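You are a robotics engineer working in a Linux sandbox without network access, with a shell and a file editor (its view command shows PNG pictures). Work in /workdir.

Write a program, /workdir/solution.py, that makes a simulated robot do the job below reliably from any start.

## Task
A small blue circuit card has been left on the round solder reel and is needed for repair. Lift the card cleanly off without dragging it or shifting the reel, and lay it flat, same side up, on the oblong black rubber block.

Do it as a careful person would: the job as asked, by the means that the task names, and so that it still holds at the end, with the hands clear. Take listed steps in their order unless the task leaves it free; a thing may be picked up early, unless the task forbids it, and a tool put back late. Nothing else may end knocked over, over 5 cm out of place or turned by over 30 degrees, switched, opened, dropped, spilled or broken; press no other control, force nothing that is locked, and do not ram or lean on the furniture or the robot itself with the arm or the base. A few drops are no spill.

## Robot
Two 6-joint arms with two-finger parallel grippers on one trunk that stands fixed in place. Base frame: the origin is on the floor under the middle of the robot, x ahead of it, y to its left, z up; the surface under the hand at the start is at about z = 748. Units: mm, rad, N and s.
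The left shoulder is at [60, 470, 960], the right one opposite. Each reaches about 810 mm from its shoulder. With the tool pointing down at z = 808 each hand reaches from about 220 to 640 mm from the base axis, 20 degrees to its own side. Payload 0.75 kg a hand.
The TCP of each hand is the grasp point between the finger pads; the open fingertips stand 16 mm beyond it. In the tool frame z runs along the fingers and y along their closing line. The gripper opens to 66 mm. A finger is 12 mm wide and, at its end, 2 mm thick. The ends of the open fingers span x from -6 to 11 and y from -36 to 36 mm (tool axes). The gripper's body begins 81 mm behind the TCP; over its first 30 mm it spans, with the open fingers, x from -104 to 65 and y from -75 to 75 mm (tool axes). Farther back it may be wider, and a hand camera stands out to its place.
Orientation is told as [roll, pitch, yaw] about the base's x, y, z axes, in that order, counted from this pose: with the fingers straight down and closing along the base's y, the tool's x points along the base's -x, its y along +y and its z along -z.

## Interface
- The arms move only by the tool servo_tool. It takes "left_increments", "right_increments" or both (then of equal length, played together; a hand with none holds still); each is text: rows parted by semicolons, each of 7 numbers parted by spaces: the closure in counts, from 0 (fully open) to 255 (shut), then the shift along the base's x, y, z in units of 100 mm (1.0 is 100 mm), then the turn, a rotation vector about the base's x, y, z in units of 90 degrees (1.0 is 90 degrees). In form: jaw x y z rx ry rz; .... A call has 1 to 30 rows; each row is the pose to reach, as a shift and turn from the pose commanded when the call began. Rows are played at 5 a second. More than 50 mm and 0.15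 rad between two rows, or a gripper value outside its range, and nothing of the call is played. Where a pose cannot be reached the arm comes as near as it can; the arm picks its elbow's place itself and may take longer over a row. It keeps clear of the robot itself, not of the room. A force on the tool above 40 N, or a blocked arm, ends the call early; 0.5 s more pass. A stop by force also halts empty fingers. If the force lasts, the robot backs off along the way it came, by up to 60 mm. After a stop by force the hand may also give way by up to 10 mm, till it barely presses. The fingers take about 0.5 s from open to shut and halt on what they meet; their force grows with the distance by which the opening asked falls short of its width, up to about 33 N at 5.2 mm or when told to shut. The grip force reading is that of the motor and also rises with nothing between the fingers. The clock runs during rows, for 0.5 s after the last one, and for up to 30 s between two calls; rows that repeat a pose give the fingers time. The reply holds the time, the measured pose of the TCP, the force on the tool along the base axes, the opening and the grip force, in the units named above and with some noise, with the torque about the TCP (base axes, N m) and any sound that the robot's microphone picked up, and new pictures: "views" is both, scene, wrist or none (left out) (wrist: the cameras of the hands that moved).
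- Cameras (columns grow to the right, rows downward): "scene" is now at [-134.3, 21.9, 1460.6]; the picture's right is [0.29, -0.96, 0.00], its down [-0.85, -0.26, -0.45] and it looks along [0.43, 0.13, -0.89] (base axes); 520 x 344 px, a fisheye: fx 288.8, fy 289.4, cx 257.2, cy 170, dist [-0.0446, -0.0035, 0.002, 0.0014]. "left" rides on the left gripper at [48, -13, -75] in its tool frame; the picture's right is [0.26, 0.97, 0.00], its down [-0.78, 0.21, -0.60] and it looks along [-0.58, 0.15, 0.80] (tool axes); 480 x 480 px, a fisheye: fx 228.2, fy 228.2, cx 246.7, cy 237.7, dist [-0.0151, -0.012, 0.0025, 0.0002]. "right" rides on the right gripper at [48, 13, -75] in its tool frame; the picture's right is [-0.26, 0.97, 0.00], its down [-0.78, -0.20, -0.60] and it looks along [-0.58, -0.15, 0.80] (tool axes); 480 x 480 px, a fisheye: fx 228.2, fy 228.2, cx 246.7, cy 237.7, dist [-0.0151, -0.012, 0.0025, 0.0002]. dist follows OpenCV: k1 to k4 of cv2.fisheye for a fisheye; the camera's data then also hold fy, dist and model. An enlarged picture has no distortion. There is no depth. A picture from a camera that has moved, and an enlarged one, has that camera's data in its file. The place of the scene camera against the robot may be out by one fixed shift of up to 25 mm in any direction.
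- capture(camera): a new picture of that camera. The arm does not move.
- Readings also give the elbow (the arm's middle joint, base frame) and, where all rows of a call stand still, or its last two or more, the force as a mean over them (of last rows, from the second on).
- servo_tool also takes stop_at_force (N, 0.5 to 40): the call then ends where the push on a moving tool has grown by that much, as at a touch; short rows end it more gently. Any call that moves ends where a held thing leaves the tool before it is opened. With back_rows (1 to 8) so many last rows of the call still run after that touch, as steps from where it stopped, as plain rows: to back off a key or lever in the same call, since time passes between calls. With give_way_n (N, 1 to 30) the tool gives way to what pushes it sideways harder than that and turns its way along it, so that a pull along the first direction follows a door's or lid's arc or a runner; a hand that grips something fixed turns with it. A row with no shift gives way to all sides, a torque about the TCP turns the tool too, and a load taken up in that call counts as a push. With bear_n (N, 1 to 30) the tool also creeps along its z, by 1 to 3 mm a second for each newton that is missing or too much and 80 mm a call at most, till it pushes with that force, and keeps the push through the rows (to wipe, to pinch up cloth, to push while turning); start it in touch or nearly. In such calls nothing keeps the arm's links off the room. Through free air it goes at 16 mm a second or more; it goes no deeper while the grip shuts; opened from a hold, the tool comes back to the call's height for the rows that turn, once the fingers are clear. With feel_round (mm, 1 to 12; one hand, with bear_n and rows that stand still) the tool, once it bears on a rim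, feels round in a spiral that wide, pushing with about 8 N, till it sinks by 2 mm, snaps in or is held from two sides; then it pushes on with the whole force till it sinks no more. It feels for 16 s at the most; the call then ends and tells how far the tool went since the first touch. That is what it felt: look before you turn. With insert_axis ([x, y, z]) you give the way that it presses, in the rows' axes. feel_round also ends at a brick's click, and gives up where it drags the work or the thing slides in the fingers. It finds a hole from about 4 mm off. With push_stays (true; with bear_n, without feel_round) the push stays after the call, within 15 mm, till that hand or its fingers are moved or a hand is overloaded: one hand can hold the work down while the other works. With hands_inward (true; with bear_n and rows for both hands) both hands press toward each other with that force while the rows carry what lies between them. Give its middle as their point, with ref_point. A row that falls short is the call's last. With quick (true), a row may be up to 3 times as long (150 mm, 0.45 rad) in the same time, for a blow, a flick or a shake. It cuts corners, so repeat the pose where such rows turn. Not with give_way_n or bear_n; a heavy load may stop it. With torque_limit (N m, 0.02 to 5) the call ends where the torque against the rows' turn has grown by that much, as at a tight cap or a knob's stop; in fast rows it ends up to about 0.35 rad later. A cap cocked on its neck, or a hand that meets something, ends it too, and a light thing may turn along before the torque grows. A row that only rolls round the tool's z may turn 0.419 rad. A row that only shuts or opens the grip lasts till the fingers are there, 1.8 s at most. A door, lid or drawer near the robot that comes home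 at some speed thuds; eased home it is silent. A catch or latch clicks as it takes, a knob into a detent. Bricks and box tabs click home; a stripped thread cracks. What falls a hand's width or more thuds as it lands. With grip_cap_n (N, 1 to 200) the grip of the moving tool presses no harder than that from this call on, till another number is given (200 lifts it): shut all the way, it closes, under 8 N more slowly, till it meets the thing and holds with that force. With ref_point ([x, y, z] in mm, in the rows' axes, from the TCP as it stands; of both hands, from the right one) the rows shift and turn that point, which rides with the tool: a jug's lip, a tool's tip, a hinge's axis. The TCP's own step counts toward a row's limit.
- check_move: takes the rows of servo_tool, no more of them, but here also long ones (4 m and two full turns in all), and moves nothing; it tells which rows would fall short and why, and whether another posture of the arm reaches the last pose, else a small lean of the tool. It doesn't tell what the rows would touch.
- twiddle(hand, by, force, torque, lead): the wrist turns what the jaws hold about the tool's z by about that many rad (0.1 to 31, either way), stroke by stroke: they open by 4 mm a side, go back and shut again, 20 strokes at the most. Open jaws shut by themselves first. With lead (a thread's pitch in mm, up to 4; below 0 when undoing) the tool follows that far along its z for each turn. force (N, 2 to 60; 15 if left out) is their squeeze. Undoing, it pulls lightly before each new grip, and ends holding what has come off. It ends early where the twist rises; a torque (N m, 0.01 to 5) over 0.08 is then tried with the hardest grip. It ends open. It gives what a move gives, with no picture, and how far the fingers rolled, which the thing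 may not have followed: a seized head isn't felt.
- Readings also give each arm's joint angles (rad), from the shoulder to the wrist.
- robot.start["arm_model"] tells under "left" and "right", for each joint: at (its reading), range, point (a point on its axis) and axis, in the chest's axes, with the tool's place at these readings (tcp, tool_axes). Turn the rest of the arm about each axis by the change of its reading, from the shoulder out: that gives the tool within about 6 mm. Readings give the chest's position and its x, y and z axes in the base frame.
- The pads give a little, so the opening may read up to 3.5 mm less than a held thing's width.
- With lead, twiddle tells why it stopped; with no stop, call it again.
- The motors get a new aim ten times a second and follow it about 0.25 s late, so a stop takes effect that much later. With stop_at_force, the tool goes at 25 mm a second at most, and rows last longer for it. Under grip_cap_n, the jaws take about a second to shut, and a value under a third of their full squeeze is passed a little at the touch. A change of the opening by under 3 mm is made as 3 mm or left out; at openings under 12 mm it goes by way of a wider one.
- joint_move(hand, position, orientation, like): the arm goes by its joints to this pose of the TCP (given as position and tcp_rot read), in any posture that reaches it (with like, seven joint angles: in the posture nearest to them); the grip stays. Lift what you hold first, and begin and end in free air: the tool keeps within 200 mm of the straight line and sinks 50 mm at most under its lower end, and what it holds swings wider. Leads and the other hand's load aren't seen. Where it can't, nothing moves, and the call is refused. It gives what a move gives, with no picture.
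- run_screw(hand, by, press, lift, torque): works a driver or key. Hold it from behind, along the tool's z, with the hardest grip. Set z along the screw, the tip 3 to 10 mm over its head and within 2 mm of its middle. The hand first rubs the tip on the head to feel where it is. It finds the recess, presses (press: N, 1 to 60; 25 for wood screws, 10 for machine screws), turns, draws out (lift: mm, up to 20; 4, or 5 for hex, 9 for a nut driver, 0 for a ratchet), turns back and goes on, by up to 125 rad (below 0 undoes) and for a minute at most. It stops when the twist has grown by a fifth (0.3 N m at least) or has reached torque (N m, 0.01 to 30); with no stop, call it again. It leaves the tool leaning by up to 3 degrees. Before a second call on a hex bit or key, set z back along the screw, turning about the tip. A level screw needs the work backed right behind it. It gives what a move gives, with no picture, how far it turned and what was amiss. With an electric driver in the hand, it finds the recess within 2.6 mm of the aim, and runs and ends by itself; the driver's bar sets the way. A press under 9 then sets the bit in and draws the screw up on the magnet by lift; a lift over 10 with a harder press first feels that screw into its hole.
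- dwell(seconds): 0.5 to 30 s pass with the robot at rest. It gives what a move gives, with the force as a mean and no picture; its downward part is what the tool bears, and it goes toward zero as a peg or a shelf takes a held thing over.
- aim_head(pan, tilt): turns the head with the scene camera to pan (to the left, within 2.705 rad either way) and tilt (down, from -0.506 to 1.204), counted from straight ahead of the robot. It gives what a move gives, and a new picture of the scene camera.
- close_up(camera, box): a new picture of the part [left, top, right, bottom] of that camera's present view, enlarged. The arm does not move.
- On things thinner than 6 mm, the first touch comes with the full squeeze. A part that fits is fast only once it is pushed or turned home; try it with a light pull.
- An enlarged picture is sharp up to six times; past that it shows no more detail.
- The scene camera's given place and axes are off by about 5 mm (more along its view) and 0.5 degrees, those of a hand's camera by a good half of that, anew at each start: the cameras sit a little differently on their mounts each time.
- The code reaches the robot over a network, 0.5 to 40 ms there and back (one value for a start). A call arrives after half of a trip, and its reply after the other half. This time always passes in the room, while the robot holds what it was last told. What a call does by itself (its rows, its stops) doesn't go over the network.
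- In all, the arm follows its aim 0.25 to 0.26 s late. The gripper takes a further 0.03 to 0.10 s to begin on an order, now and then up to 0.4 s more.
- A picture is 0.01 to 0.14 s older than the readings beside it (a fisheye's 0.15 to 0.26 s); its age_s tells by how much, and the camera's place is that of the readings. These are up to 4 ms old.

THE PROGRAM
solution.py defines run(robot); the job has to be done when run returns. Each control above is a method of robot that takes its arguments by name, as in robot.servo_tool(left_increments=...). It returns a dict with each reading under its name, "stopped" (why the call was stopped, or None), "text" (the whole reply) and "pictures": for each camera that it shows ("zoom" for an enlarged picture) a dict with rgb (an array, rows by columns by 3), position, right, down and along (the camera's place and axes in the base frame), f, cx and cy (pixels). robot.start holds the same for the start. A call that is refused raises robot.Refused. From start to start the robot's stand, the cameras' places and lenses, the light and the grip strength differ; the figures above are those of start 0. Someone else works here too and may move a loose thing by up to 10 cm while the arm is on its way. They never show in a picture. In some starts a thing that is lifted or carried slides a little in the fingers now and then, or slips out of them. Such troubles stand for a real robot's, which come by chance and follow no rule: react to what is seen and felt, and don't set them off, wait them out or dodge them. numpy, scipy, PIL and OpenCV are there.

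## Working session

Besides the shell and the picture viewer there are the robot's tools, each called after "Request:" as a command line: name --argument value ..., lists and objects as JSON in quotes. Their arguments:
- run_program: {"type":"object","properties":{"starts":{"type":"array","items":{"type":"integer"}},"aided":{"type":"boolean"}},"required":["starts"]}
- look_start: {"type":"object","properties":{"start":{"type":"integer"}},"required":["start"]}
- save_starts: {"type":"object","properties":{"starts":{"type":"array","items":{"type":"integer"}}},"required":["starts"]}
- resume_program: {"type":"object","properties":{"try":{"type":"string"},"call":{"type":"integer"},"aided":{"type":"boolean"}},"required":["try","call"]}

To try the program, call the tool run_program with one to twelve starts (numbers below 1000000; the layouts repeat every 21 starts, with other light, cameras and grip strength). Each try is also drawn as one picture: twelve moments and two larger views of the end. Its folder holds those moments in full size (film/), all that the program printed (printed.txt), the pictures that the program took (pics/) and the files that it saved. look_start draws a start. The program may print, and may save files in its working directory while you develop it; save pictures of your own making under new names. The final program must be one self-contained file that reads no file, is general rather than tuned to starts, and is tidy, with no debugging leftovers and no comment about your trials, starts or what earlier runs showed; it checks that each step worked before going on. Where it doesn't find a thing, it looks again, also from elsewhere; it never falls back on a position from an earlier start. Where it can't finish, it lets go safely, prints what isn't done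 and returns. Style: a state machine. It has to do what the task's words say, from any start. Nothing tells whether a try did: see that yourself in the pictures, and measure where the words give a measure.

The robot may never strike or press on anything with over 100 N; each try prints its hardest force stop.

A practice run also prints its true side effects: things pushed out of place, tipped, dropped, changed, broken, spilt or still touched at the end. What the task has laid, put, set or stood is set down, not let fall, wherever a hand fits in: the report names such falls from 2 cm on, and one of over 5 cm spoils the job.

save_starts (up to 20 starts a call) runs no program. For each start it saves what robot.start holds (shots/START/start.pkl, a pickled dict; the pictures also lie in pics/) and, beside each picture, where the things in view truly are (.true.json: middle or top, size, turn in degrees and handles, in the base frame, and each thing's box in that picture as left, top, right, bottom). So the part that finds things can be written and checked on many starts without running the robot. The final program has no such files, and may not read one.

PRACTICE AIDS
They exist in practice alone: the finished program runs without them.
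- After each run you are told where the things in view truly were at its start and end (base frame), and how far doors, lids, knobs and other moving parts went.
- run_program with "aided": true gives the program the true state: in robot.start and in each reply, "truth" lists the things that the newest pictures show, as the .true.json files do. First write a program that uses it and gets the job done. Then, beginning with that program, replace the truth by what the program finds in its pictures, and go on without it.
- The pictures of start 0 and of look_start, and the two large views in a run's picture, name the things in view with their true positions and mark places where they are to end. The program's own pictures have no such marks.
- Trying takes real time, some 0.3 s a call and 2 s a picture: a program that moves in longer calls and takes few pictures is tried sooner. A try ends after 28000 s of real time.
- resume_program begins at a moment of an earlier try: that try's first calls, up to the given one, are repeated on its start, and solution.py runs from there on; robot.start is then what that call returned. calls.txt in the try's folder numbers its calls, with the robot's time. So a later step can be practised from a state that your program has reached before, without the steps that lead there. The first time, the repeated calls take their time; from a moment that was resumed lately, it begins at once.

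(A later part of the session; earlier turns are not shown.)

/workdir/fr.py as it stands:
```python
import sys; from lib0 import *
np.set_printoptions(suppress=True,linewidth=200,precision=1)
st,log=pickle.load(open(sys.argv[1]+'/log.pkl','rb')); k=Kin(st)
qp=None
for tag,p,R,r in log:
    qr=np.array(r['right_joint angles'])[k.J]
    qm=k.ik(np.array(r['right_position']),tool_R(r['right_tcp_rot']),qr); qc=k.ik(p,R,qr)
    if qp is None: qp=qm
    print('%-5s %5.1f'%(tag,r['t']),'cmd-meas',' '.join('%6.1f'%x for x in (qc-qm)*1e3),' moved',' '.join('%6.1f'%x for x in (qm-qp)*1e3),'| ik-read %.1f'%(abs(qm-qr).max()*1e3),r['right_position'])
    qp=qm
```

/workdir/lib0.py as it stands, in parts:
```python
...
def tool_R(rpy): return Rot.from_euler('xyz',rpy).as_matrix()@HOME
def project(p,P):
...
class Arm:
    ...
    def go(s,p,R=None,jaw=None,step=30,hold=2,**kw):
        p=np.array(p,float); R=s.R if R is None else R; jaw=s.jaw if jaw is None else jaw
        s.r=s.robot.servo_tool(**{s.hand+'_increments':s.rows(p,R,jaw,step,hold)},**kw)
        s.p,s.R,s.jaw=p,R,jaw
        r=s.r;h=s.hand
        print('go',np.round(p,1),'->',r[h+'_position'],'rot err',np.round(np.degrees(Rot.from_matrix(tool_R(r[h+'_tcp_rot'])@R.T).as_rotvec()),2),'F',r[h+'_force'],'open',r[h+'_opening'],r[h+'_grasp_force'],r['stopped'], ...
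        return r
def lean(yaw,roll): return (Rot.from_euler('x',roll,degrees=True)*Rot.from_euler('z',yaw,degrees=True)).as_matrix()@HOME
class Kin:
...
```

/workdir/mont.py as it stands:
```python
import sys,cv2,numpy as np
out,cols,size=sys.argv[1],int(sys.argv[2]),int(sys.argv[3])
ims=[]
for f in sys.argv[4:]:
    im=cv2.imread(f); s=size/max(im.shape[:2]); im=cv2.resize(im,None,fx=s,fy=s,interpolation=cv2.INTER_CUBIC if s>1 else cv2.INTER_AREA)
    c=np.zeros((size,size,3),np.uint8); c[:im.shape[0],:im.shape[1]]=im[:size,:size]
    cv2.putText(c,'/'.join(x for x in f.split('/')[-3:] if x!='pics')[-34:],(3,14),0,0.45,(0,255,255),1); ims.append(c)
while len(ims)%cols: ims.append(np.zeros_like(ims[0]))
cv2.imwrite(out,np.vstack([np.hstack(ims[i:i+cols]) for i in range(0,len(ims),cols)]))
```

```bash
cd /workdir; python3 fr.py runs/004_start0
```

```text
go      2.0 cmd-meas   -2.1   15.2  -23.8    3.5   12.2   -2.6  moved    0.0    0.0    0.0    0.0    0.0    0.0 | ik-read 2.0 [397.7, -32.0, 980.5]
go      5.7 cmd-meas  -10.4    1.4    3.5   31.2  -19.4  -16.5  moved  -16.8  237.6 -212.8    9.4  -24.1 1539.3 | ik-read 2.2 [436.8, -1.9, 919.6]
go      7.0 cmd-meas   -9.1    6.1   10.1   35.4  -20.4  -26.9  moved  -33.6    9.7  102.2   20.7 -107.5  -62.6 | ik-read 1.0 [448.8, -16.3, 884.4]
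dwell   8.0 cmd-meas   -8.3    5.1   10.6   33.8  -21.7  -25.3  moved   -0.8    1.0   -0.5    1.7    1.3   -1.6 | ik-read 3.1 [448.8, -16.5, 884.0]
dwell   9.0 cmd-meas   -8.9    5.0    9.5   35.7  -21.4  -27.3  moved    0.6    0.0    1.2   -2.0   -0.3    2.0 | ik-read 1.9 [448.6, -16.7, 883.5]
dwell  10.5 cmd-meas   -8.6    5.2    7.5   35.4  -19.7  -26.5  moved   -0.3   -0.1    2.0    0.3   -1.7   -0.8 | ik-read 1.0 [448.6, -16.9, 883.0]
dwell  13.1 cmd-meas   -8.1    4.5    6.4   34.3  -18.8  -25.1  moved   -0.5    0.7    1.1    1.1   -0.8   -1.4 | ik-read 1.6 [448.6, -17.1, 882.3]
dwell  17.6 cmd-meas   -7.6    3.2    5.9   35.0  -19.3  -27.3  moved   -0.5    1.4    0.4   -0.7    0.5    2.2 | ik-read 1.4 [448.7, -17.6, 881.3]
j0     18.5 cmd-meas   -5.2    2.1    6.6   35.8  -18.1  -30.5  moved    5.1    1.1   -0.6   -0.7   -1.2    3.2 | ik-read 2.0 [446.7, -15.5, 880.9]
j0     19.4 cmd-meas   -6.4    2.8   -1.9   35.1  -10.1  -29.9  moved    8.7   -0.7    8.5    0.6   -7.9   -0.5 | ik-read 1.6 [442.4, -12.6, 878.8]
j0     20.3 cmd-meas   -7.2    1.3    0.7   36.8  -12.6  -30.2  moved    8.2    1.5   -2.6   -1.7    2.5    0.3 | ik-read 2.1 [438.8, -9.6, 878.6]
j0     21.2 cmd-meas   -4.1    2.0   -2.6   31.4   -9.3  -26.6  moved    4.4   -0.7    3.3    5.4   -3.3   -3.6 | ik-read 1.0 [436.1, -7.4, 878.3]
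j0     22.1 cmd-meas  -11.7    1.1   -1.2   33.3  -11.1  -27.7  moved    0.1    0.9   -1.4   -1.8    1.8    1.1 | ik-read 1.4 [436.2, -7.6, 878.1]
j0     23.1 cmd-meas  -12.7    2.4   -4.3   34.0   -9.8  -28.0  moved   -6.5   -1.3    3.2   -0.7   -1.3    0.3 | ik-read 1.9 [439.0, -10.5, 877.8]
j0     24.0 cmd-meas  -12.2    1.1   -1.7   34.8  -11.9  -27.8  moved   -8.0    1.3   -2.6   -0.8    2.2   -0.2 | ik-read 0.9 [442.8, -13.5, 877.8]
j0     24.9 cmd-meas   -8.0    1.8   -3.5   29.0  -10.5  -22.4  moved  -11.7   -0.7    1.8    5.7   -1.4   -5.4 | ik-read 1.3 [447.4, -17.4, 877.9]
j0     25.8 cmd-meas   -9.8    1.7   -4.0   30.6  -11.5  -25.1  moved   -5.7    0.0    0.5   -1.5    0.9    2.7 | ik-read 0.4 [449.9, -20.0, 877.6]
j0     26.8 cmd-meas  -10.4    1.9   -3.5   31.8  -12.5  -26.8  moved   -7.0   -0.2   -0.6   -1.2    1.1    1.7 | ik-read 1.0 [453.1, -22.9, 877.8]
j0     27.7 cmd-meas  -10.2    2.6   -4.1   31.4  -13.0  -25.1  moved   -7.6   -0.7    0.7    0.4    0.5   -1.7 | ik-read 1.7 [456.3, -26.0, 878.0]
j0     28.6 cmd-meas  -11.0    2.3    1.2   33.4  -16.5  -26.6  moved   -6.7    0.3   -5.4   -2.0    3.5    1.5 | ik-read 2.2 [459.9, -28.4, 879.4]
j0     29.5 cmd-meas   -7.0    3.4   -1.1   34.1  -14.4  -29.9  moved    3.5   -1.1    2.3   -0.7   -2.1    3.3 | ik-read 4.3 [458.4, -27.2, 879.3]
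j0     30.4 cmd-meas   -6.2    1.4    2.9   34.1  -18.1  -29.1  moved    6.7    2.0   -4.0   -0.1    3.7   -0.7 | ik-read 1.6 [455.5, -24.4, 879.3]
j0     31.4 cmd-meas   -6.0    0.7    4.7   35.9  -19.0  -30.4  moved    7.3    0.6   -1.8   -1.8    0.9    1.3 | ik-read 1.5 [452.6, -21.6, 879.4]
j0     32.3 cmd-meas   -5.7    0.5    4.8   32.6  -17.6  -26.3  moved    7.2    0.2   -0.1    3.3   -1.3   -4.1 | ik-read 1.0 [449.2, -18.2, 879.5]
j1     33.2 cmd-meas   -5.3   10.6   -0.2   30.4  -10.2  -25.1  moved   -0.3    2.4    5.0    2.2   -7.4   -1.2 | ik-read 2.5 [449.2, -18.2, 876.8]
j1     34.1 cmd-meas   -7.9   15.6   -4.9   33.0   -6.5  -29.4  moved    2.5    7.5    4.7   -2.5   -3.7    4.4 | ik-read 1.5 [447.6, -18.4, 870.8]
j1     35.0 cmd-meas   -7.4   16.3   -9.2   32.0   -2.1  -28.5  moved   -0.5   11.8    4.3    1.0   -4.4   -0.9 | ik-read 2.7 [446.8, -19.5, 862.6]
j1     35.9 cmd-meas   -7.4    9.8   -2.9   34.4   -9.0  -25.9  moved    0.0   19.0   -6.3   -2.4    6.8   -2.6 | ik-read 3.5 [445.8, -20.8, 853.1]
j1     36.9 cmd-meas   -7.8   -1.6   -1.2   36.1  -15.0  -27.7  moved    0.3   -1.1   -1.7   -1.6    6.1    1.8 | ik-read 1.3 [445.3, -21.2, 854.0]
j1     37.8 cmd-meas   -8.0  -13.5   -4.5   31.1   -6.3  -24.8  moved    0.2   -0.6    3.3    5.0   -8.7   -2.9 | ik-read 1.4 [445.4, -20.0, 853.8]
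j1     38.7 cmd-meas   -7.8  -26.6    0.2   31.1  -12.6  -25.6  moved   -0.3    0.5   -4.7    0.0    6.2    0.8 | ik-read 2.6 [445.4, -20.0, 854.8]
j1     39.6 cmd-meas   -8.0  -36.2   -0.2   32.7  -11.9  -27.2  moved    0.3   -2.9    0.4   -1.7   -0.7    1.6 | ik-read 2.2 [445.7, -19.9, 856.3]
j1     40.5 cmd-meas   -8.7  -30.8   -1.6   34.9  -12.3  -28.8  moved    0.6  -17.9    1.3   -2.2    0.4    1.6 | ik-read 2.5 [446.6, -19.0, 866.3]
j1     41.5 cmd-meas   -8.3  -39.1   -0.1   31.7  -15.8  -26.5  moved   -0.4   -4.2   -1.5    3.2    3.6   -2.3 | ik-read 2.2 [446.4, -18.6, 869.3]
j1     42.4 cmd-meas   -8.3  -34.6    4.2   32.3  -17.0  -28.2  moved    0.0  -17.0   -4.3   -0.6    1.1    1.7 | ik-read 2.3 [448.1, -17.0, 880.8]
j1     43.3 cmd-meas   -8.3  -36.9    2.4   33.3  -14.1  -28.8  moved   -0.1  -10.2    1.9   -1.0   -2.8    0.6 | ik-read 0.9 [448.9, -16.6, 886.3]
j1     44.2 cmd-meas   -8.4  -23.5    4.2   34.9  -18.5  -28.4  moved    0.2   -0.9   -1.8   -1.6    4.4   -0.4 | ik-read 1.8 [448.7, -16.9, 887.2]
j1     45.1 cmd-meas   -7.9  -11.3    6.3   34.0  -18.3  -28.0  moved   -0.5    0.3   -2.1    0.9   -0.2   -0.4 | ik-read 1.7 [449.2, -16.6, 887.8]
j1     46.1 cmd-meas   -7.7    1.6    5.0   33.5  -14.8  -27.4  moved   -0.2   -0.4    1.2    0.5   -3.6   -0.6 | ik-read 1.3 [449.6, -16.4, 887.8]
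j1     47.0 cmd-meas   -8.1    8.7    4.7   30.8  -14.5  -27.0  moved    0.4    5.4    0.4    2.7   -0.3   -0.4 | ik-read 0.5 [448.8, -16.2, 884.6]
j2     47.9 cmd-meas   -8.2    8.3    2.9   30.1   -9.9  -24.1  moved    0.1    0.4   14.3    0.7   -4.6   -2.9 | ik-read 2.2 [446.8, -18.1, 879.7]
j2     48.8 cmd-meas   -7.9    7.6    2.1   28.7   -8.5  -25.4  moved   -0.3    0.7   13.3    1.5   -1.4    1.3 | ik-read 3.2 [444.5, -20.3, 874.9]
j2     49.8 cmd-meas   -8.1    5.3    5.3   30.1  -11.2  -26.3  moved    0.2    2.4    9.3   -1.5    2.7    0.9 | ik-read 2.2 [442.3, -22.6, 870.2]
j2     50.7 cmd-meas   -8.2    3.8    7.0   30.3  -14.5  -24.7  moved    0.1    1.5   10.8   -0.2    3.4   -1.6 | ik-read 1.9 [439.6, -25.1, 865.6]
j2     51.6 cmd-meas   -8.7    4.4   -3.1   32.6  -18.6  -27.0  moved    0.5   -0.6   -2.4   -2.2    4.0    2.3 | ik-read 2.2 [439.5, -25.2, 866.5]
j2     52.5 cmd-meas   -8.1    4.2  -10.2   31.3  -16.3  -26.0  moved   -0.6    0.2   -5.4    1.2   -2.3   -1.0 | ik-read 1.1 [441.0, -24.0, 868.3]
j2     53.4 cmd-meas   -7.7    4.5   -0.1   33.3  -17.7  -27.1  moved   -0.4   -0.3  -22.6   -1.9    1.4    1.1 | ik-read 1.2 [445.4, -20.4, 875.9]
j2     54.4 cmd-meas   -8.1    5.4   -1.7   33.6  -16.4  -27.7  moved    0.4   -0.9  -10.9   -0.4   -1.4    0.6 | ik-read 2.3 [447.5, -18.1, 880.2]
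j2     55.3 cmd-meas   -8.0    3.7   -0.9   33.8  -18.0  -26.9  moved   -0.1    1.6  -13.3   -0.2    1.7   -0.9 | ik-read 0.7 [449.6, -16.1, 883.7]
j2     56.2 cmd-meas   -8.0    0.4    3.9   34.5  -20.3  -27.9  moved   -0.0    3.3  -17.4   -0.6    2.3    1.0 | ik-read 2.4 [452.2, -13.6, 887.6]
j2     57.1 cmd-meas   -8.3   -0.3    2.1   35.1  -19.5  -27.3  moved    0.2    0.7  -10.7   -0.7   -0.8   -0.6 | ik-read 2.6 [454.1, -11.7, 890.9]
j2     58.0 cmd-meas   -6.8   -0.3    5.4   32.7  -21.9  -23.4  moved   -1.5    0.1  -15.8    2.4    2.4   -3.8 | ik-read 1.8 [456.8, -9.6, 896.4]
j2     59.0 cmd-meas   -6.7   -1.2   14.5   32.1  -17.8  -22.0  moved   -0.1    0.9    3.4    0.6   -4.1   -1.5 | ik-read 1.7 [456.8, -9.7, 894.9]
j2     59.9 cmd-meas   -7.1   -3.2   17.5   32.7  -18.8  -21.4  moved    0.4    2.0    9.5   -0.6    1.0   -0.6 | ik-read 2.9 [454.8, -11.4, 890.3]
j2     60.8 cmd-meas   -7.2   -2.5   15.4   33.3  -17.0  -21.9  moved    0.1   -0.7   14.6   -0.7   -1.8    0.5 | ik-read 1.7 [452.6, -13.7, 885.7]
j2     61.7 cmd-meas   -8.4   -1.5   15.3   35.2  -13.3  -25.6  moved    1.1   -0.9   12.6   -1.9   -3.8    3.6 | ik-read 3.3 [450.7, -15.2, 882.0]
j3     62.6 cmd-meas   -8.1   -2.9   13.4   39.4  -18.2  -30.0  moved   -0.2    1.4    1.9   10.8    5.0    4.4 | ik-read 1.0 [448.4, -14.9, 880.8]
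j3     63.5 cmd-meas   -8.6   -4.3   13.5   38.4  -18.3  -27.6  moved    0.5    1.4   -0.1   16.0    0.1   -2.4 | ik-read 4.0 [446.3, -12.7, 880.8]
j3     64.5 cmd-meas   -8.5   -4.8    8.9   37.8  -15.0  -30.1  moved   -0.1    0.5    4.6   15.6   -3.3    2.5 | ik-read 3.3 [444.3, -11.2, 879.9]
j3     65.4 cmd-meas   -7.9   -2.5    3.8   36.2  -15.3  -27.4  moved   -0.6   -2.3    5.1   16.7    0.3   -2.7 | ik-read 1.4 [441.9, -10.1, 880.4]
j3     66.3 cmd-meas   -8.1   -4.0    6.9   34.0  -17.9  -27.6  moved    0.2    1.4   -3.1  -12.8    2.5    0.3 | ik-read 1.3 [443.3, -11.5, 879.8]
j3     67.2 cmd-meas   -8.2   -3.7    6.5   31.9  -18.0  -29.1  moved    0.1   -0.2    0.4  -13.0    0.1    1.5 | ik-read 1.3 [444.6, -13.2, 879.1]
j3     68.1 cmd-meas   -8.0   -4.1    6.2   28.4  -17.5  -30.2  moved   -0.3    0.4    0.2  -11.5   -0.4    1.1 | ik-read 0.8 [446.0, -14.8, 878.2]
j3     69.1 cmd-meas   -8.2   -3.7    5.4   24.1  -16.7  -25.9  moved    0.3   -0.4    0.8  -10.7   -0.9   -4.3 | ik-read 1.2 [447.1, -16.1, 877.7]
j3     70.0 cmd-meas   -8.0   -4.5    6.3   31.1  -18.0  -28.9  moved   -0.2    0.8   -0.8  -22.0    1.3    3.0 | ik-read 1.8 [449.6, -19.1, 876.4]
j3     70.9 cmd-meas   -7.9   -4.8    6.9   26.3  -18.1  -24.9  moved   -0.1    0.2   -0.6  -10.2    0.1   -4.1 | ik-read 2.3 [450.9, -20.4, 876.0]
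j3     71.8 cmd-meas   -8.0   -4.2    5.3   26.8  -17.3  -24.8  moved    0.1   -0.6    1.5  -15.5   -0.8   -0.0 | ik-read 0.8 [452.5, -22.5, 875.2]
j3     72.7 cmd-meas   -8.1   -3.8    4.4   25.8  -16.9  -24.0  moved    0.0   -0.4    1.0  -13.9   -0.3   -0.8 | ik-read 0.7 [454.0, -24.4, 874.6]
j3     73.7 cmd-meas   -8.6   -4.2    5.0   35.8  -18.1  -26.2  moved    0.5    0.4   -0.6    5.0    1.2    2.2 | ik-read 1.6 [453.1, -23.6, 874.7]
j3     74.6 cmd-meas   -7.5   -4.8    6.1   36.7  -16.9  -26.9  moved   -1.1    0.6   -1.0   14.1   -1.2    0.6 | ik-read 2.2 [452.3, -21.9, 875.3]
j3     75.5 cmd-meas   -7.8   -3.7    3.4   35.6  -18.7  -26.5  moved    0.4   -1.2    2.6   16.1    1.9   -0.4 | ik-read 1.1 [449.6, -20.3, 875.7]
j3     76.4 cmd-meas   -8.5   -5.8    7.6   39.6  -17.2  -31.3  moved    0.7    2.2   -4.2   11.0   -1.5    4.8 | ik-read 3.1 [448.9, -17.8, 876.4]
j4     77.3 cmd-meas   -8.3   -4.6    4.7   35.1   -8.4  -24.8  moved   -0.3   -1.3    2.9    4.5    6.2   -6.4 | ik-read 1.0 [447.1, -18.5, 876.1]
j4     78.3 cmd-meas   -8.1   -4.4   -2.4   32.1   -4.7  -27.4  moved   -0.2   -0.2    7.2    3.0   11.3    2.6 | ik-read 1.0 [443.8, -20.8, 873.5]
j4     79.2 cmd-meas   -8.5   -5.7    0.5   32.9   -4.9  -25.0  moved    0.5    1.3   -3.0   -0.8   15.2   -2.4 | ik-read 4.2 [441.8, -22.1, 873.1]
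j4     80.1 cmd-meas   -8.4   -5.1   -1.6   31.0   -9.3  -24.2  moved   -0.1   -0.6    2.1    1.9   19.4   -0.8 | ik-read 1.6 [438.3, -24.6, 872.2]
j4     81.0 cmd-meas   -8.5   -5.0   -1.7   31.4  -12.5  -28.0  moved    0.1   -0.1    0.1   -0.4  -11.7    3.8 | ik-read 1.4 [440.1, -23.2, 872.6]
j4     81.9 cmd-meas   -8.4   -5.7    0.0   31.9  -17.1  -28.1  moved   -0.2    0.7   -1.7   -0.5  -10.4    0.1 | ik-read 2.5 [442.1, -21.8, 873.1]
j4     82.8 cmd-meas   -8.1   -5.6    3.9   31.3  -26.2  -28.4  moved   -0.3   -0.1   -3.9    0.6   -6.0    0.3 | ik-read 3.4 [443.8, -20.4, 874.7]
j4     83.8 cmd-meas   -8.5   -5.3    3.2   36.7  -23.9  -30.9  moved    0.4   -0.3    0.7   -5.4  -17.2    2.5 | ik-read 2.7 [446.8, -19.0, 875.1]
j4     84.7 cmd-meas   -8.2   -3.7   -0.1   33.5  -15.4  -24.1  moved   -0.3   -1.6    3.3    3.2  -23.6   -6.8 | ik-read 2.3 [449.7, -16.4, 876.1]
j4     85.6 cmd-meas   -8.5   -5.5    3.9   37.1  -24.2  -29.5  moved    0.4    1.8   -4.0   -3.6   -6.1    5.4 | ik-read 2.6 [451.5, -15.4, 876.5]
j4     86.5 cmd-meas   -8.5   -5.7    4.4   34.2  -20.9  -30.4  moved   -0.0    0.2   -0.5    2.9  -18.4    0.9 | ik-read 2.1 [454.1, -12.8, 877.6]
j4     87.7 cmd-meas   -8.6   -4.2    1.7   36.0  -18.7  -32.3  moved    0.1   -1.5    2.7   -1.8  -17.2    1.9 | ik-read 1.6 [456.5, -11.4, 878.4]
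j4     88.6 cmd-meas   -8.4   -4.8    2.5   35.6   -4.2  -31.0  moved   -0.2    0.6   -0.8    0.4    0.5   -1.3 | ik-read 1.2 [456.6, -11.4, 878.3]
j4     89.5 cmd-meas   -9.0   -5.8    3.9   32.4   -7.0  -26.1  moved    0.6    1.0   -1.4    3.3   17.8   -5.0 | ik-read 3.4 [453.4, -12.6, 877.4]
j4     90.4 cmd-meas   -7.8   -5.2    2.3   34.0  -19.0  -32.6  moved   -1.2   -0.6    1.6   -1.6   27.0    6.5 | ik-read 1.8 [449.7, -16.7, 875.8]
j4     91.3 cmd-meas   -8.4   -5.8    3.1   34.5  -13.1  -25.9  moved    0.6    0.6   -0.8   -0.5    9.1   -6.7 | ik-read 2.6 [448.2, -17.5, 875.3]
j5     92.2 cmd-meas   -7.8   -5.5   -4.4   32.6   -8.6  -20.9  moved   -0.6   -0.3    7.5    1.9   -4.5   10.0 | ik-read 2.1 [447.6, -18.3, 873.2]
j5     93.2 cmd-meas   -7.4   -5.8   -3.9   31.3  -10.0  -20.0  moved   -0.4    0.2   -0.4    1.3    1.4   14.1 | ik-read 2.5 [447.5, -18.4, 873.2]
j5     94.1 cmd-meas   -7.8   -6.1   -2.9   33.4  -11.4  -21.5  moved    0.4    0.4   -1.1   -2.1    1.4   16.6 | ik-read 3.6 [447.5, -18.5, 873.2]
j5     95.0 cmd-meas   -7.7   -6.0   -3.4   33.2  -10.7  -20.4  moved   -0.0   -0.1    0.6    0.2   -0.7   13.9 | ik-read 3.0 [447.5, -18.5, 873.1]
j5     95.9 cmd-meas   -7.1   -6.6   -2.2   29.8  -12.1  -23.9  moved   -0.7    0.5   -1.2    3.4    1.4  -11.4 | ik-read 4.2 [447.4, -18.3, 873.3]
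j5     96.8 cmd-meas   -7.8   -4.9   -0.7   33.2  -15.6  -28.8  moved    0.7   -1.7   -1.5   -3.4    3.4  -10.2 | ik-read 1.3 [447.3, -18.5, 874.5]
j5     97.8 cmd-meas   -7.5   -4.8    0.7   32.3  -16.9  -28.4  moved   -0.3   -0.1   -1.4    0.9    1.3  -15.4 | ik-read 1.3 [447.4, -18.4, 875.0]
j5     98.7 cmd-meas   -7.8   -4.9    0.9   31.9  -16.0  -25.7  moved    0.3    0.0   -0.2    0.3   -0.9  -17.7 | ik-read 1.0 [447.4, -18.1, 875.1]
j5     99.6 cmd-meas   -7.3   -4.9    0.8   29.5  -15.4  -23.2  moved   -0.4    0.0    0.1    2.5   -0.6  -17.5 | ik-read 0.9 [447.4, -17.9, 875.2]
j5    100.5 cmd-meas   -7.9   -6.1    3.3   34.4  -17.7  -34.7  moved    0.6    1.2   -2.4   -4.9    2.3   -3.5 | ik-read 3.0 [447.7, -18.2, 875.0]
j5    101.5 cmd-meas   -8.1   -5.2    1.5   30.8  -15.5  -26.4  moved    0.1   -0.9    1.8    3.5   -2.2  -23.3 | ik-read 1.8 [447.3, -17.7, 875.2]
j5    102.4 cmd-meas   -7.4   -5.1    0.7   29.4  -14.5  -28.7  moved   -0.7   -0.1    0.7    1.4   -1.1  -12.7 | ik-read 1.0 [447.5, -17.8, 875.1]
j5    103.3 cmd-meas   -7.7   -5.0    0.6   29.4  -14.6  -18.7  moved    0.3   -0.1    0.2    0.0    0.1    5.0 | ik-read 1.0 [447.3, -17.7, 875.1]
j5    104.2 cmd-meas   -7.0   -4.8   -0.5   27.2  -13.2  -16.8  moved   -0.7   -0.1    1.0    2.2   -1.4   13.2 | ik-read 2.2 [447.4, -17.7, 875.0]
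j5    105.1 cmd-meas   -7.2   -4.5   -1.2   27.4  -12.8  -16.1  moved    0.2   -0.4    0.7   -0.2   -0.4   14.3 | ik-read 2.0 [447.3, -17.7, 875.0]
j5    106.0 cmd-meas   -7.6   -5.6    1.2   31.4  -16.2  -23.3  moved    0.4    1.1   -2.4   -4.0    3.4   22.2 | ik-read 1.5 [447.4, -18.1, 874.8]
z     107.0 cmd-meas   -6.0  -23.1   -6.7   23.2  -12.0  -16.6  moved   -1.6   -0.6  -26.7    0.3   46.1   10.9 | ik-read 2.6 [445.8, -19.4, 882.3]
dwell 108.5 cmd-meas   -6.5  -21.8   -6.7   24.9  -11.6  -18.1  moved    0.5   -1.3   -0.0   -1.7   -0.4    1.5 | ik-read 1.4 [445.9, -19.3, 883.0]
z     109.4 cmd-meas   -5.8  -34.1   -3.3   23.0  -14.1  -16.2  moved   -0.8   -1.4  -45.6   -5.2   56.0   16.0 | ik-read 2.2 [446.2, -19.3, 896.8]
dwell 110.9 cmd-meas   -6.7  -33.1   -2.0   24.1  -14.0  -18.0  moved    0.9   -1.0   -1.3   -1.0   -0.2    1.8 | ik-read 1.1 [446.2, -18.8, 897.8]
z     111.8 cmd-meas   -6.3  -39.1    3.4   23.0  -15.4  -17.8  moved   -0.4   -2.7  -56.4   -5.2   58.7   18.0 | ik-read 1.7 [447.3, -17.9, 916.0]
dwell 113.3 cmd-meas   -6.1  -37.3    3.1   23.7  -14.9  -18.2  moved   -0.2   -1.8    0.2   -0.7   -0.5    0.4 | ik-read 0.9 [447.6, -18.0, 917.0]
z     114.5 cmd-meas   -6.6  -17.3    8.4   30.4  -19.3  -26.0  moved    0.5    2.4   88.0    6.6 -106.3  -28.2 | ik-read 1.0 [448.2, -18.1, 890.2]
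dwell 116.0 cmd-meas   -6.7  -16.4    6.4   30.3  -18.2  -25.9  moved    0.1   -0.9    2.0    0.1   -1.1   -0.2 | ik-read 1.2 [448.0, -18.2, 890.1]
z     116.9 cmd-meas   -6.2    0.7   10.0   30.8  -19.3  -27.4  moved   -0.5    1.0   31.1    7.3  -49.1  -16.1 | ik-read 0.7 [449.4, -17.0, 881.4]
dwell 118.4 cmd-meas   -6.5    1.4    6.8   30.5  -17.0  -26.9  moved    0.3   -0.8    3.1    0.3   -2.3   -0.5 | ik-read 1.7 [449.1, -17.1, 880.9]
z     119.3 cmd-meas   -6.7    3.7   13.6   36.9  -21.1  -31.8  moved    0.2   19.6   21.0    2.1  -43.2  -12.5 | ik-read 1.1 [450.4, -16.7, 864.1]
dwell 120.8 cmd-meas   -6.7    3.5   13.2   37.9  -22.4  -32.1  moved   -0.0    0.2    0.5   -0.9    1.4    0.2 | ik-read 0.9 [450.2, -17.1, 863.7]
z     121.7 cmd-meas   -7.1    8.6    4.2   36.2  -17.1  -31.5  moved    0.4    7.2   20.5    6.1  -27.9   -9.3 | ik-read 2.3 [449.3, -17.3, 854.0]
dwell 123.2 cmd-meas   -6.7    6.7    3.2   34.9  -15.3  -29.7  moved   -0.4    1.9    0.9    1.3   -1.8   -1.7 | ik-read 2.4 [449.3, -17.4, 852.7]
z     124.2 cmd-meas   -6.7    5.8    5.2   36.1  -15.4  -31.0  moved    0.0    7.3    3.2    1.1  -10.9   -3.1 | ik-read 0.9 [449.7, -17.2, 847.8]
dwell 125.7 cmd-meas   -6.7    4.4    5.6   35.2  -15.1  -30.3  moved    0.0    1.5   -0.3    0.9   -0.3   -0.7 | ik-read 1.0 [449.6, -17.1, 847.1]
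z     126.6 cmd-meas   -6.7    7.1    6.0   35.9  -18.1  -31.5  moved   -0.0   -0.1    1.5    0.3   -1.4   -0.5 | ik-read 1.9 [449.5, -17.2, 846.7]
dwell 128.1 cmd-meas   -7.2    6.2    4.8   36.6  -18.1  -33.7  moved    0.5    0.9    1.3   -0.7    0.0    2.2 | ik-read 0.7 [449.0, -17.4, 845.7]
z     129.0 cmd-meas   -6.8    7.4    8.3   35.8  -21.3  -32.3  moved   -0.4    1.5   -1.6    1.7   -1.2   -3.1 | ik-read 2.4 [449.4, -17.0, 845.5]
dwell 130.5 cmd-meas   -7.6    6.8    7.7   38.4  -20.4  -34.1  moved    0.7    0.5    0.6   -2.6   -0.9    1.7 | ik-read 1.7 [449.3, -17.1, 844.9]
z     131.5 cmd-meas   -7.3    5.4    9.4   38.5  -20.7  -34.1  moved   -0.3    4.2    0.1    0.8   -4.0   -1.7 | ik-read 1.6 [449.6, -17.0, 842.6]
dwell 133.0 cmd-meas   -6.8    4.3   10.1   36.9  -22.0  -32.7  moved   -0.5    1.1   -0.7    1.6    1.3   -1.4 | ik-read 2.4 [449.5, -17.1, 842.2]
z     133.9 cmd-meas   -7.1   -9.5   -2.6   31.8  -13.0  -26.9  moved    0.3   -0.7    1.8   -0.0   15.0    3.8 | ik-read 2.0 [446.7, -19.0, 841.4]
dwell 135.4 cmd-meas   -7.6   -9.5   -1.1   33.6  -12.6  -28.7  moved    0.5    0.0   -1.5   -1.8   -0.3    1.8 | ik-read 1.1 [447.0, -18.7, 841.8]
z     136.3 cmd-meas   -7.7  -21.1    1.9   32.9  -16.1  -27.6  moved    0.0   -0.7  -14.5   -3.8   26.0    7.6 | ik-read 1.5 [446.2, -19.3, 845.8]
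dwell 137.8 cmd-meas   -7.5  -19.5    1.9   31.8  -14.3  -27.2  moved   -0.2   -1.6   -0.0    1.0   -1.8   -0.3 | ik-read 1.2 [446.6, -18.9, 846.9]
z     138.7 cmd-meas   -7.9  -31.2   -7.3   32.2  -10.4  -27.0  moved    0.4    0.4   -3.9   -4.7   19.4    8.5 | ik-read 0.9 [444.6, -20.9, 847.0]
dwell 140.2 cmd-meas   -7.1  -30.3   -6.3   31.3  -10.4  -26.3  moved   -0.7   -0.9   -1.0    0.9   -0.0   -0.7 | ik-read 0.6 [445.1, -20.8, 847.9]
z     141.2 cmd-meas   -6.9  -33.7  -11.5   28.2   -8.8  -20.1  moved   -0.2   -7.2   -9.5   -1.0   22.4    2.6 | ik-read 2.2 [444.2, -21.3, 854.4]
dwell 142.7 cmd-meas   -7.2  -34.7   -5.6   30.5  -13.4  -22.6  moved    0.2    1.0   -5.9   -2.3    4.5    2.5 | ik-read 3.9 [444.7, -21.0, 855.5]
```

```bash
cd /workdir && cat lib0.py > solution.py; cat >> solution.py <<'E'
def run(robot):
    a=Arm(robot); k=Kin(robot.start); log=[]
    def rec(tag,r): log.append((tag,a.p.copy(),a.R.copy(),r))
    def zoom(cam,P,h,p):
        u,v=project(p,np.array(P))[0]
        r=robot.close_up(camera=cam,box=[int(u-h),int(max(0,v-h)),int(u+h),int(v+h)]); rec('zoom',r)
    sc=robot.aim_head(pan=0.0,tilt=0.9)['pictures']['scene']
    a.go([400,-30,980],lean(0,20))
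    a.go([440,0,920],lean(-90,20))
    rec('go',a.go([440,0,880],lean(-90,20),views='wrist'))
    zoom('right',[490,0,787],60,a.r['pictures']['right'])
    rec('go',a.go([520,0,880],lean(-90,20),views='wrist'))
    zoom('right',[490,0,787],60,a.r['pictures']['right'])
    rec('go',a.go([460,90,880],lean(-90,20),views='wrist'))
    zoom('right',[490,0,787],60,a.r['pictures']['right'])
    a.go([530,100,900],lean(-90,20))
    for jaw in (0,64,128,200):
        r=a.go(a.p,jaw=jaw,hold=4,views='wrist'); rec('jaw',r)
        p=r['pictures']['right']; R=tool_R(r['right_tcp_rot']); P=np.array(r['right_position'])
        for s in (-1,1): zoom('right',P+R@[0,s*r['right_opening']/2,12],40,p)
    zoom('scene',P+R@[0,0,-20],26,sc)
    zoom('scene',P+R@[0,0,-80],70,sc)
    pickle.dump((robot.start,log),open('log.pkl','wb'))
E
```

```text
(no output)
```

Request:
run_program --starts '[0]' --aided true

```text
start 0: the program ran to its end; ended at 18 s after 24 calls; force stops 0; side effects: none; picture: runs/005_start0/film.png
truly, at the start (base frame, mm): blue spare phone board middle [478.0, -15.0, 788.0], turned -92.0 degrees; black hard rubber block middle [385.0, 75.0, 766.0], turned -80.0 degrees; solder reel middle [487.0, -24.0, 775.0], turned -90.0 degrees; zoom knob middle [395.0, 265.0, 947.0], turned to 60.0 degrees (shut 0.0, open 240.0); microscope head middle [426.0, 260.0, 939.0], slid to -0.5 (shut -20.0, open 30.0); ring lamp dial middle [378.0, 267.0, 866.0], turned to 0.0 degrees (shut 0.0, open 180.0); gold screwdriver middle [423.0, -139.0, 767.0], turned -9.0 degrees; small phone display middle [394.0, -128.0, 761.0], turned -136.0 degrees; syringe plunger middle [450.0, -148.0, 780.0], slid to 0.0 (shut 0.0, open 45.0); steel tweezers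 leaf middle [373.0, -45.0, 767.0], turned to -0.0 degrees (shut 0.0, open 4.0); steel tweezers middle [380.0, -36.0, 767.0], turned 77.0 degrees; hot-air gun middle [428.0, 139.0, 789.0], turned -61.0 degrees; narrow charging board middle [405.0, -76.0, 762.0], turned -171.0 degrees; grey rubber boot middle [412.0, -158.0, 762.0], turned -115.0 degrees; cream paper strip middle [421.0, -104.0, 760.0], its own corners [[408.0, -99.0, 760.0], [408.0, -109.0, 760.0], [434.0, -109.0, 760.0], [434.0, -99.0, 760.0]], 100% lying open; paper scrap middle [449.0, -128.0, 760.0], its own corners [[433.0, -117.0, 760.0], [431.0, -134.0, 760.0], [465.0, -138.0, 760.0], [467.0, -121.0, 760.0]], 100% lying open
truly, at the end (base frame, mm): blue spare phone board middle [477.0, -14.0, 788.0], turned -92.0 degrees; black hard rubber block middle [385.0, 75.0, 766.0], turned -80.0 degrees; solder reel middle [487.0, -24.0, 775.0], turned -90.0 degrees; red silicone mat middle [450.0, 52.0, 761.0], turned -90.0 degrees; phone board middle [421.0, 14.0, 764.0], turned -89.0 degrees; burnt charging port middle [408.0, 24.0, 765.0], turned -89.0 degrees; stubby blue screwdriver middle [565.0, -30.0, 764.0], turned 37.0 degrees; small shield can middle [435.0, -66.0, 761.0], turned -90.0 degrees; scrap microphone board middle [451.0, -78.0, 763.0], turned -162.0 degrees; green wiping cloth middle [475.0, -94.0, 764.0], its own corners [[436.0, -66.0, 762.0], [437.0, -124.0, 763.0], [511.0, -120.0, 768.0], [514.0, -68.0, 768.0]], 93% lying open; blue side cutters middle [557.0, -82.0, 771.0], turned -90.0 degrees; clear tape roll middle [585.0, 32.0, 768.0], turned 28.0 degrees; thin black cable offcut middle [597.0, 10.0, 773.0]; teal cleaning toothbrush middle [572.0, -57.0, 768.0],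 turned -148.0 degrees; steel tweezers middle [380.0, -36.0, 767.0], turned 77.0 degrees; narrow charging board middle [405.0, -76.0, 762.0], turned -171.0 degrees
truly, parts that move: zoom knob turns from 0 (shut) to 240 (open) degrees: 60 at the start, 60 to 60 on the way, 60 at the end; microscope head slides from -20 (shut) to 30 (open) mm: -0.5 at the start, -0.5 to -0.5 on the way, -0.5 at the end; ring lamp dial turns from 0 (shut) to 180 (open) degrees: 0 at the start, 0 to 0 on the way, 0 at the end; syringe plunger slides from 0 (shut) to 45 (open) mm: 0 at the start, 0 to 0 on the way, 0 at the end; steel tweezers leaf turns from 0 (shut) to 4 (open) degrees: -0 at the start, -0 to -0 on the way, -0 at the end
go [400. -30. 980.] -> [397.6, -32.2, 980.8] rot err [-0.01 -0.34 -0.52] F [-8.7, -9.4, -1.2] open 66.0 0.1 None [0.833, 0.518, 0.0, 1.127, 0.241, 1.239, 0.791]
go [440.   0. 920.] -> [437.1, -1.7, 919.9] rot err [-1.61 -0.49 -0.07] F [-20.4, -20.0, -4.7] open 66.0 0.1 None [0.824, 0.778, 0.0, 0.866, 0.222, 1.257, 2.351]
go [440.   0. 880.] -> [438.6, -1.3, 884.3] rot err [-1.32 -0.65 -0.24] F [4.5, 5.0, 5.9] open 66.0 0.1 None [0.822, 0.803, 0.0, 0.944, 0.232, 1.154, 2.325]
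go [520.   0. 880.] -> [498.6, -2.0, 880.2] rot err [-1.38 -0.43 -0.16] F [-14.1, -11.7, 1.0] open 66.0 0.0 None [0.747, 1.141, 0.0, 0.3, 0.232, 1.471, 2.321]
go [460.  90. 880.] -> [486.5, 9.8, 877.5] rot err [-1.61  0.   -0.18] F [-4.5, -3.8, 2.2] open 66.0 0.1 None [0.773, 1.173, 0.0, 0.244, 0.227, 1.496, 2.356]
go [530. 100. 900.] -> [486.7, 9.9, 877.9] rot err [-1.61 -0.11 -0.22] F [-0.7, -0.5, 1.6] open 66.0 0.0 None [0.773, 1.173, 0.0, 0.244, 0.227, 1.496, 2.356]
go [530. 100. 900.] -> [486.7, 9.9, 877.6] rot err [-1.61 -0.11 -0.22] F [-0.9, -1.0, 3.5] open 66.0 0.0 None [0.773, 1.173, 0.0, 0.244, 0.227, 1.494, 2.356]
go [530. 100. 900.] -> [486.7, 9.9, 877.6] rot err [-1.49 -0.11 -0.22] F [-6.7, -6.3, 2.2] open 49.0 0.1 None [0.773, 1.164, 0.0, 0.262, 0.227, 1.485, 2.354]
go [530. 100. 900.] -> [486.7, 9.9, 877.4] rot err [-1.49 -0.16 -0.24] F [-2.4, -2.7, 3.0] open 33.0 0.0 None [0.773, 1.159, 0.0, 0.276, 0.227, 1.478, 2.353]
go [530. 100. 900.] -> [486.8, 9.7, 872.6] rot err [-1.72  0.   -0.3 ] F [5.8, 5.5, 1.9] open 14.0 0.1 None [0.773, 1.159, 0.0, 0.29, 0.227, 1.468, 2.351]
```

```bash
cd /workdir && P=runs/005_start0/pics; ls $P | grep png; python3 mont.py v/a.png 3 520 $P/*_zoom.png
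```

```text
000_left.png
000_right.png
000_scene.png
001_scene.png
005_right.png
006_zoom.png
007_right.png
008_zoom.png
009_right.png
010_zoom.png
012_right.png
014_zoom.png
015_zoom.png
016_right.png
017_zoom.png
018_zoom.png
019_right.png
020_zoom.png
021_zoom.png
022_right.png
024_zoom.png
025_zoom.png
026_zoom.png
027_zoom.png
```

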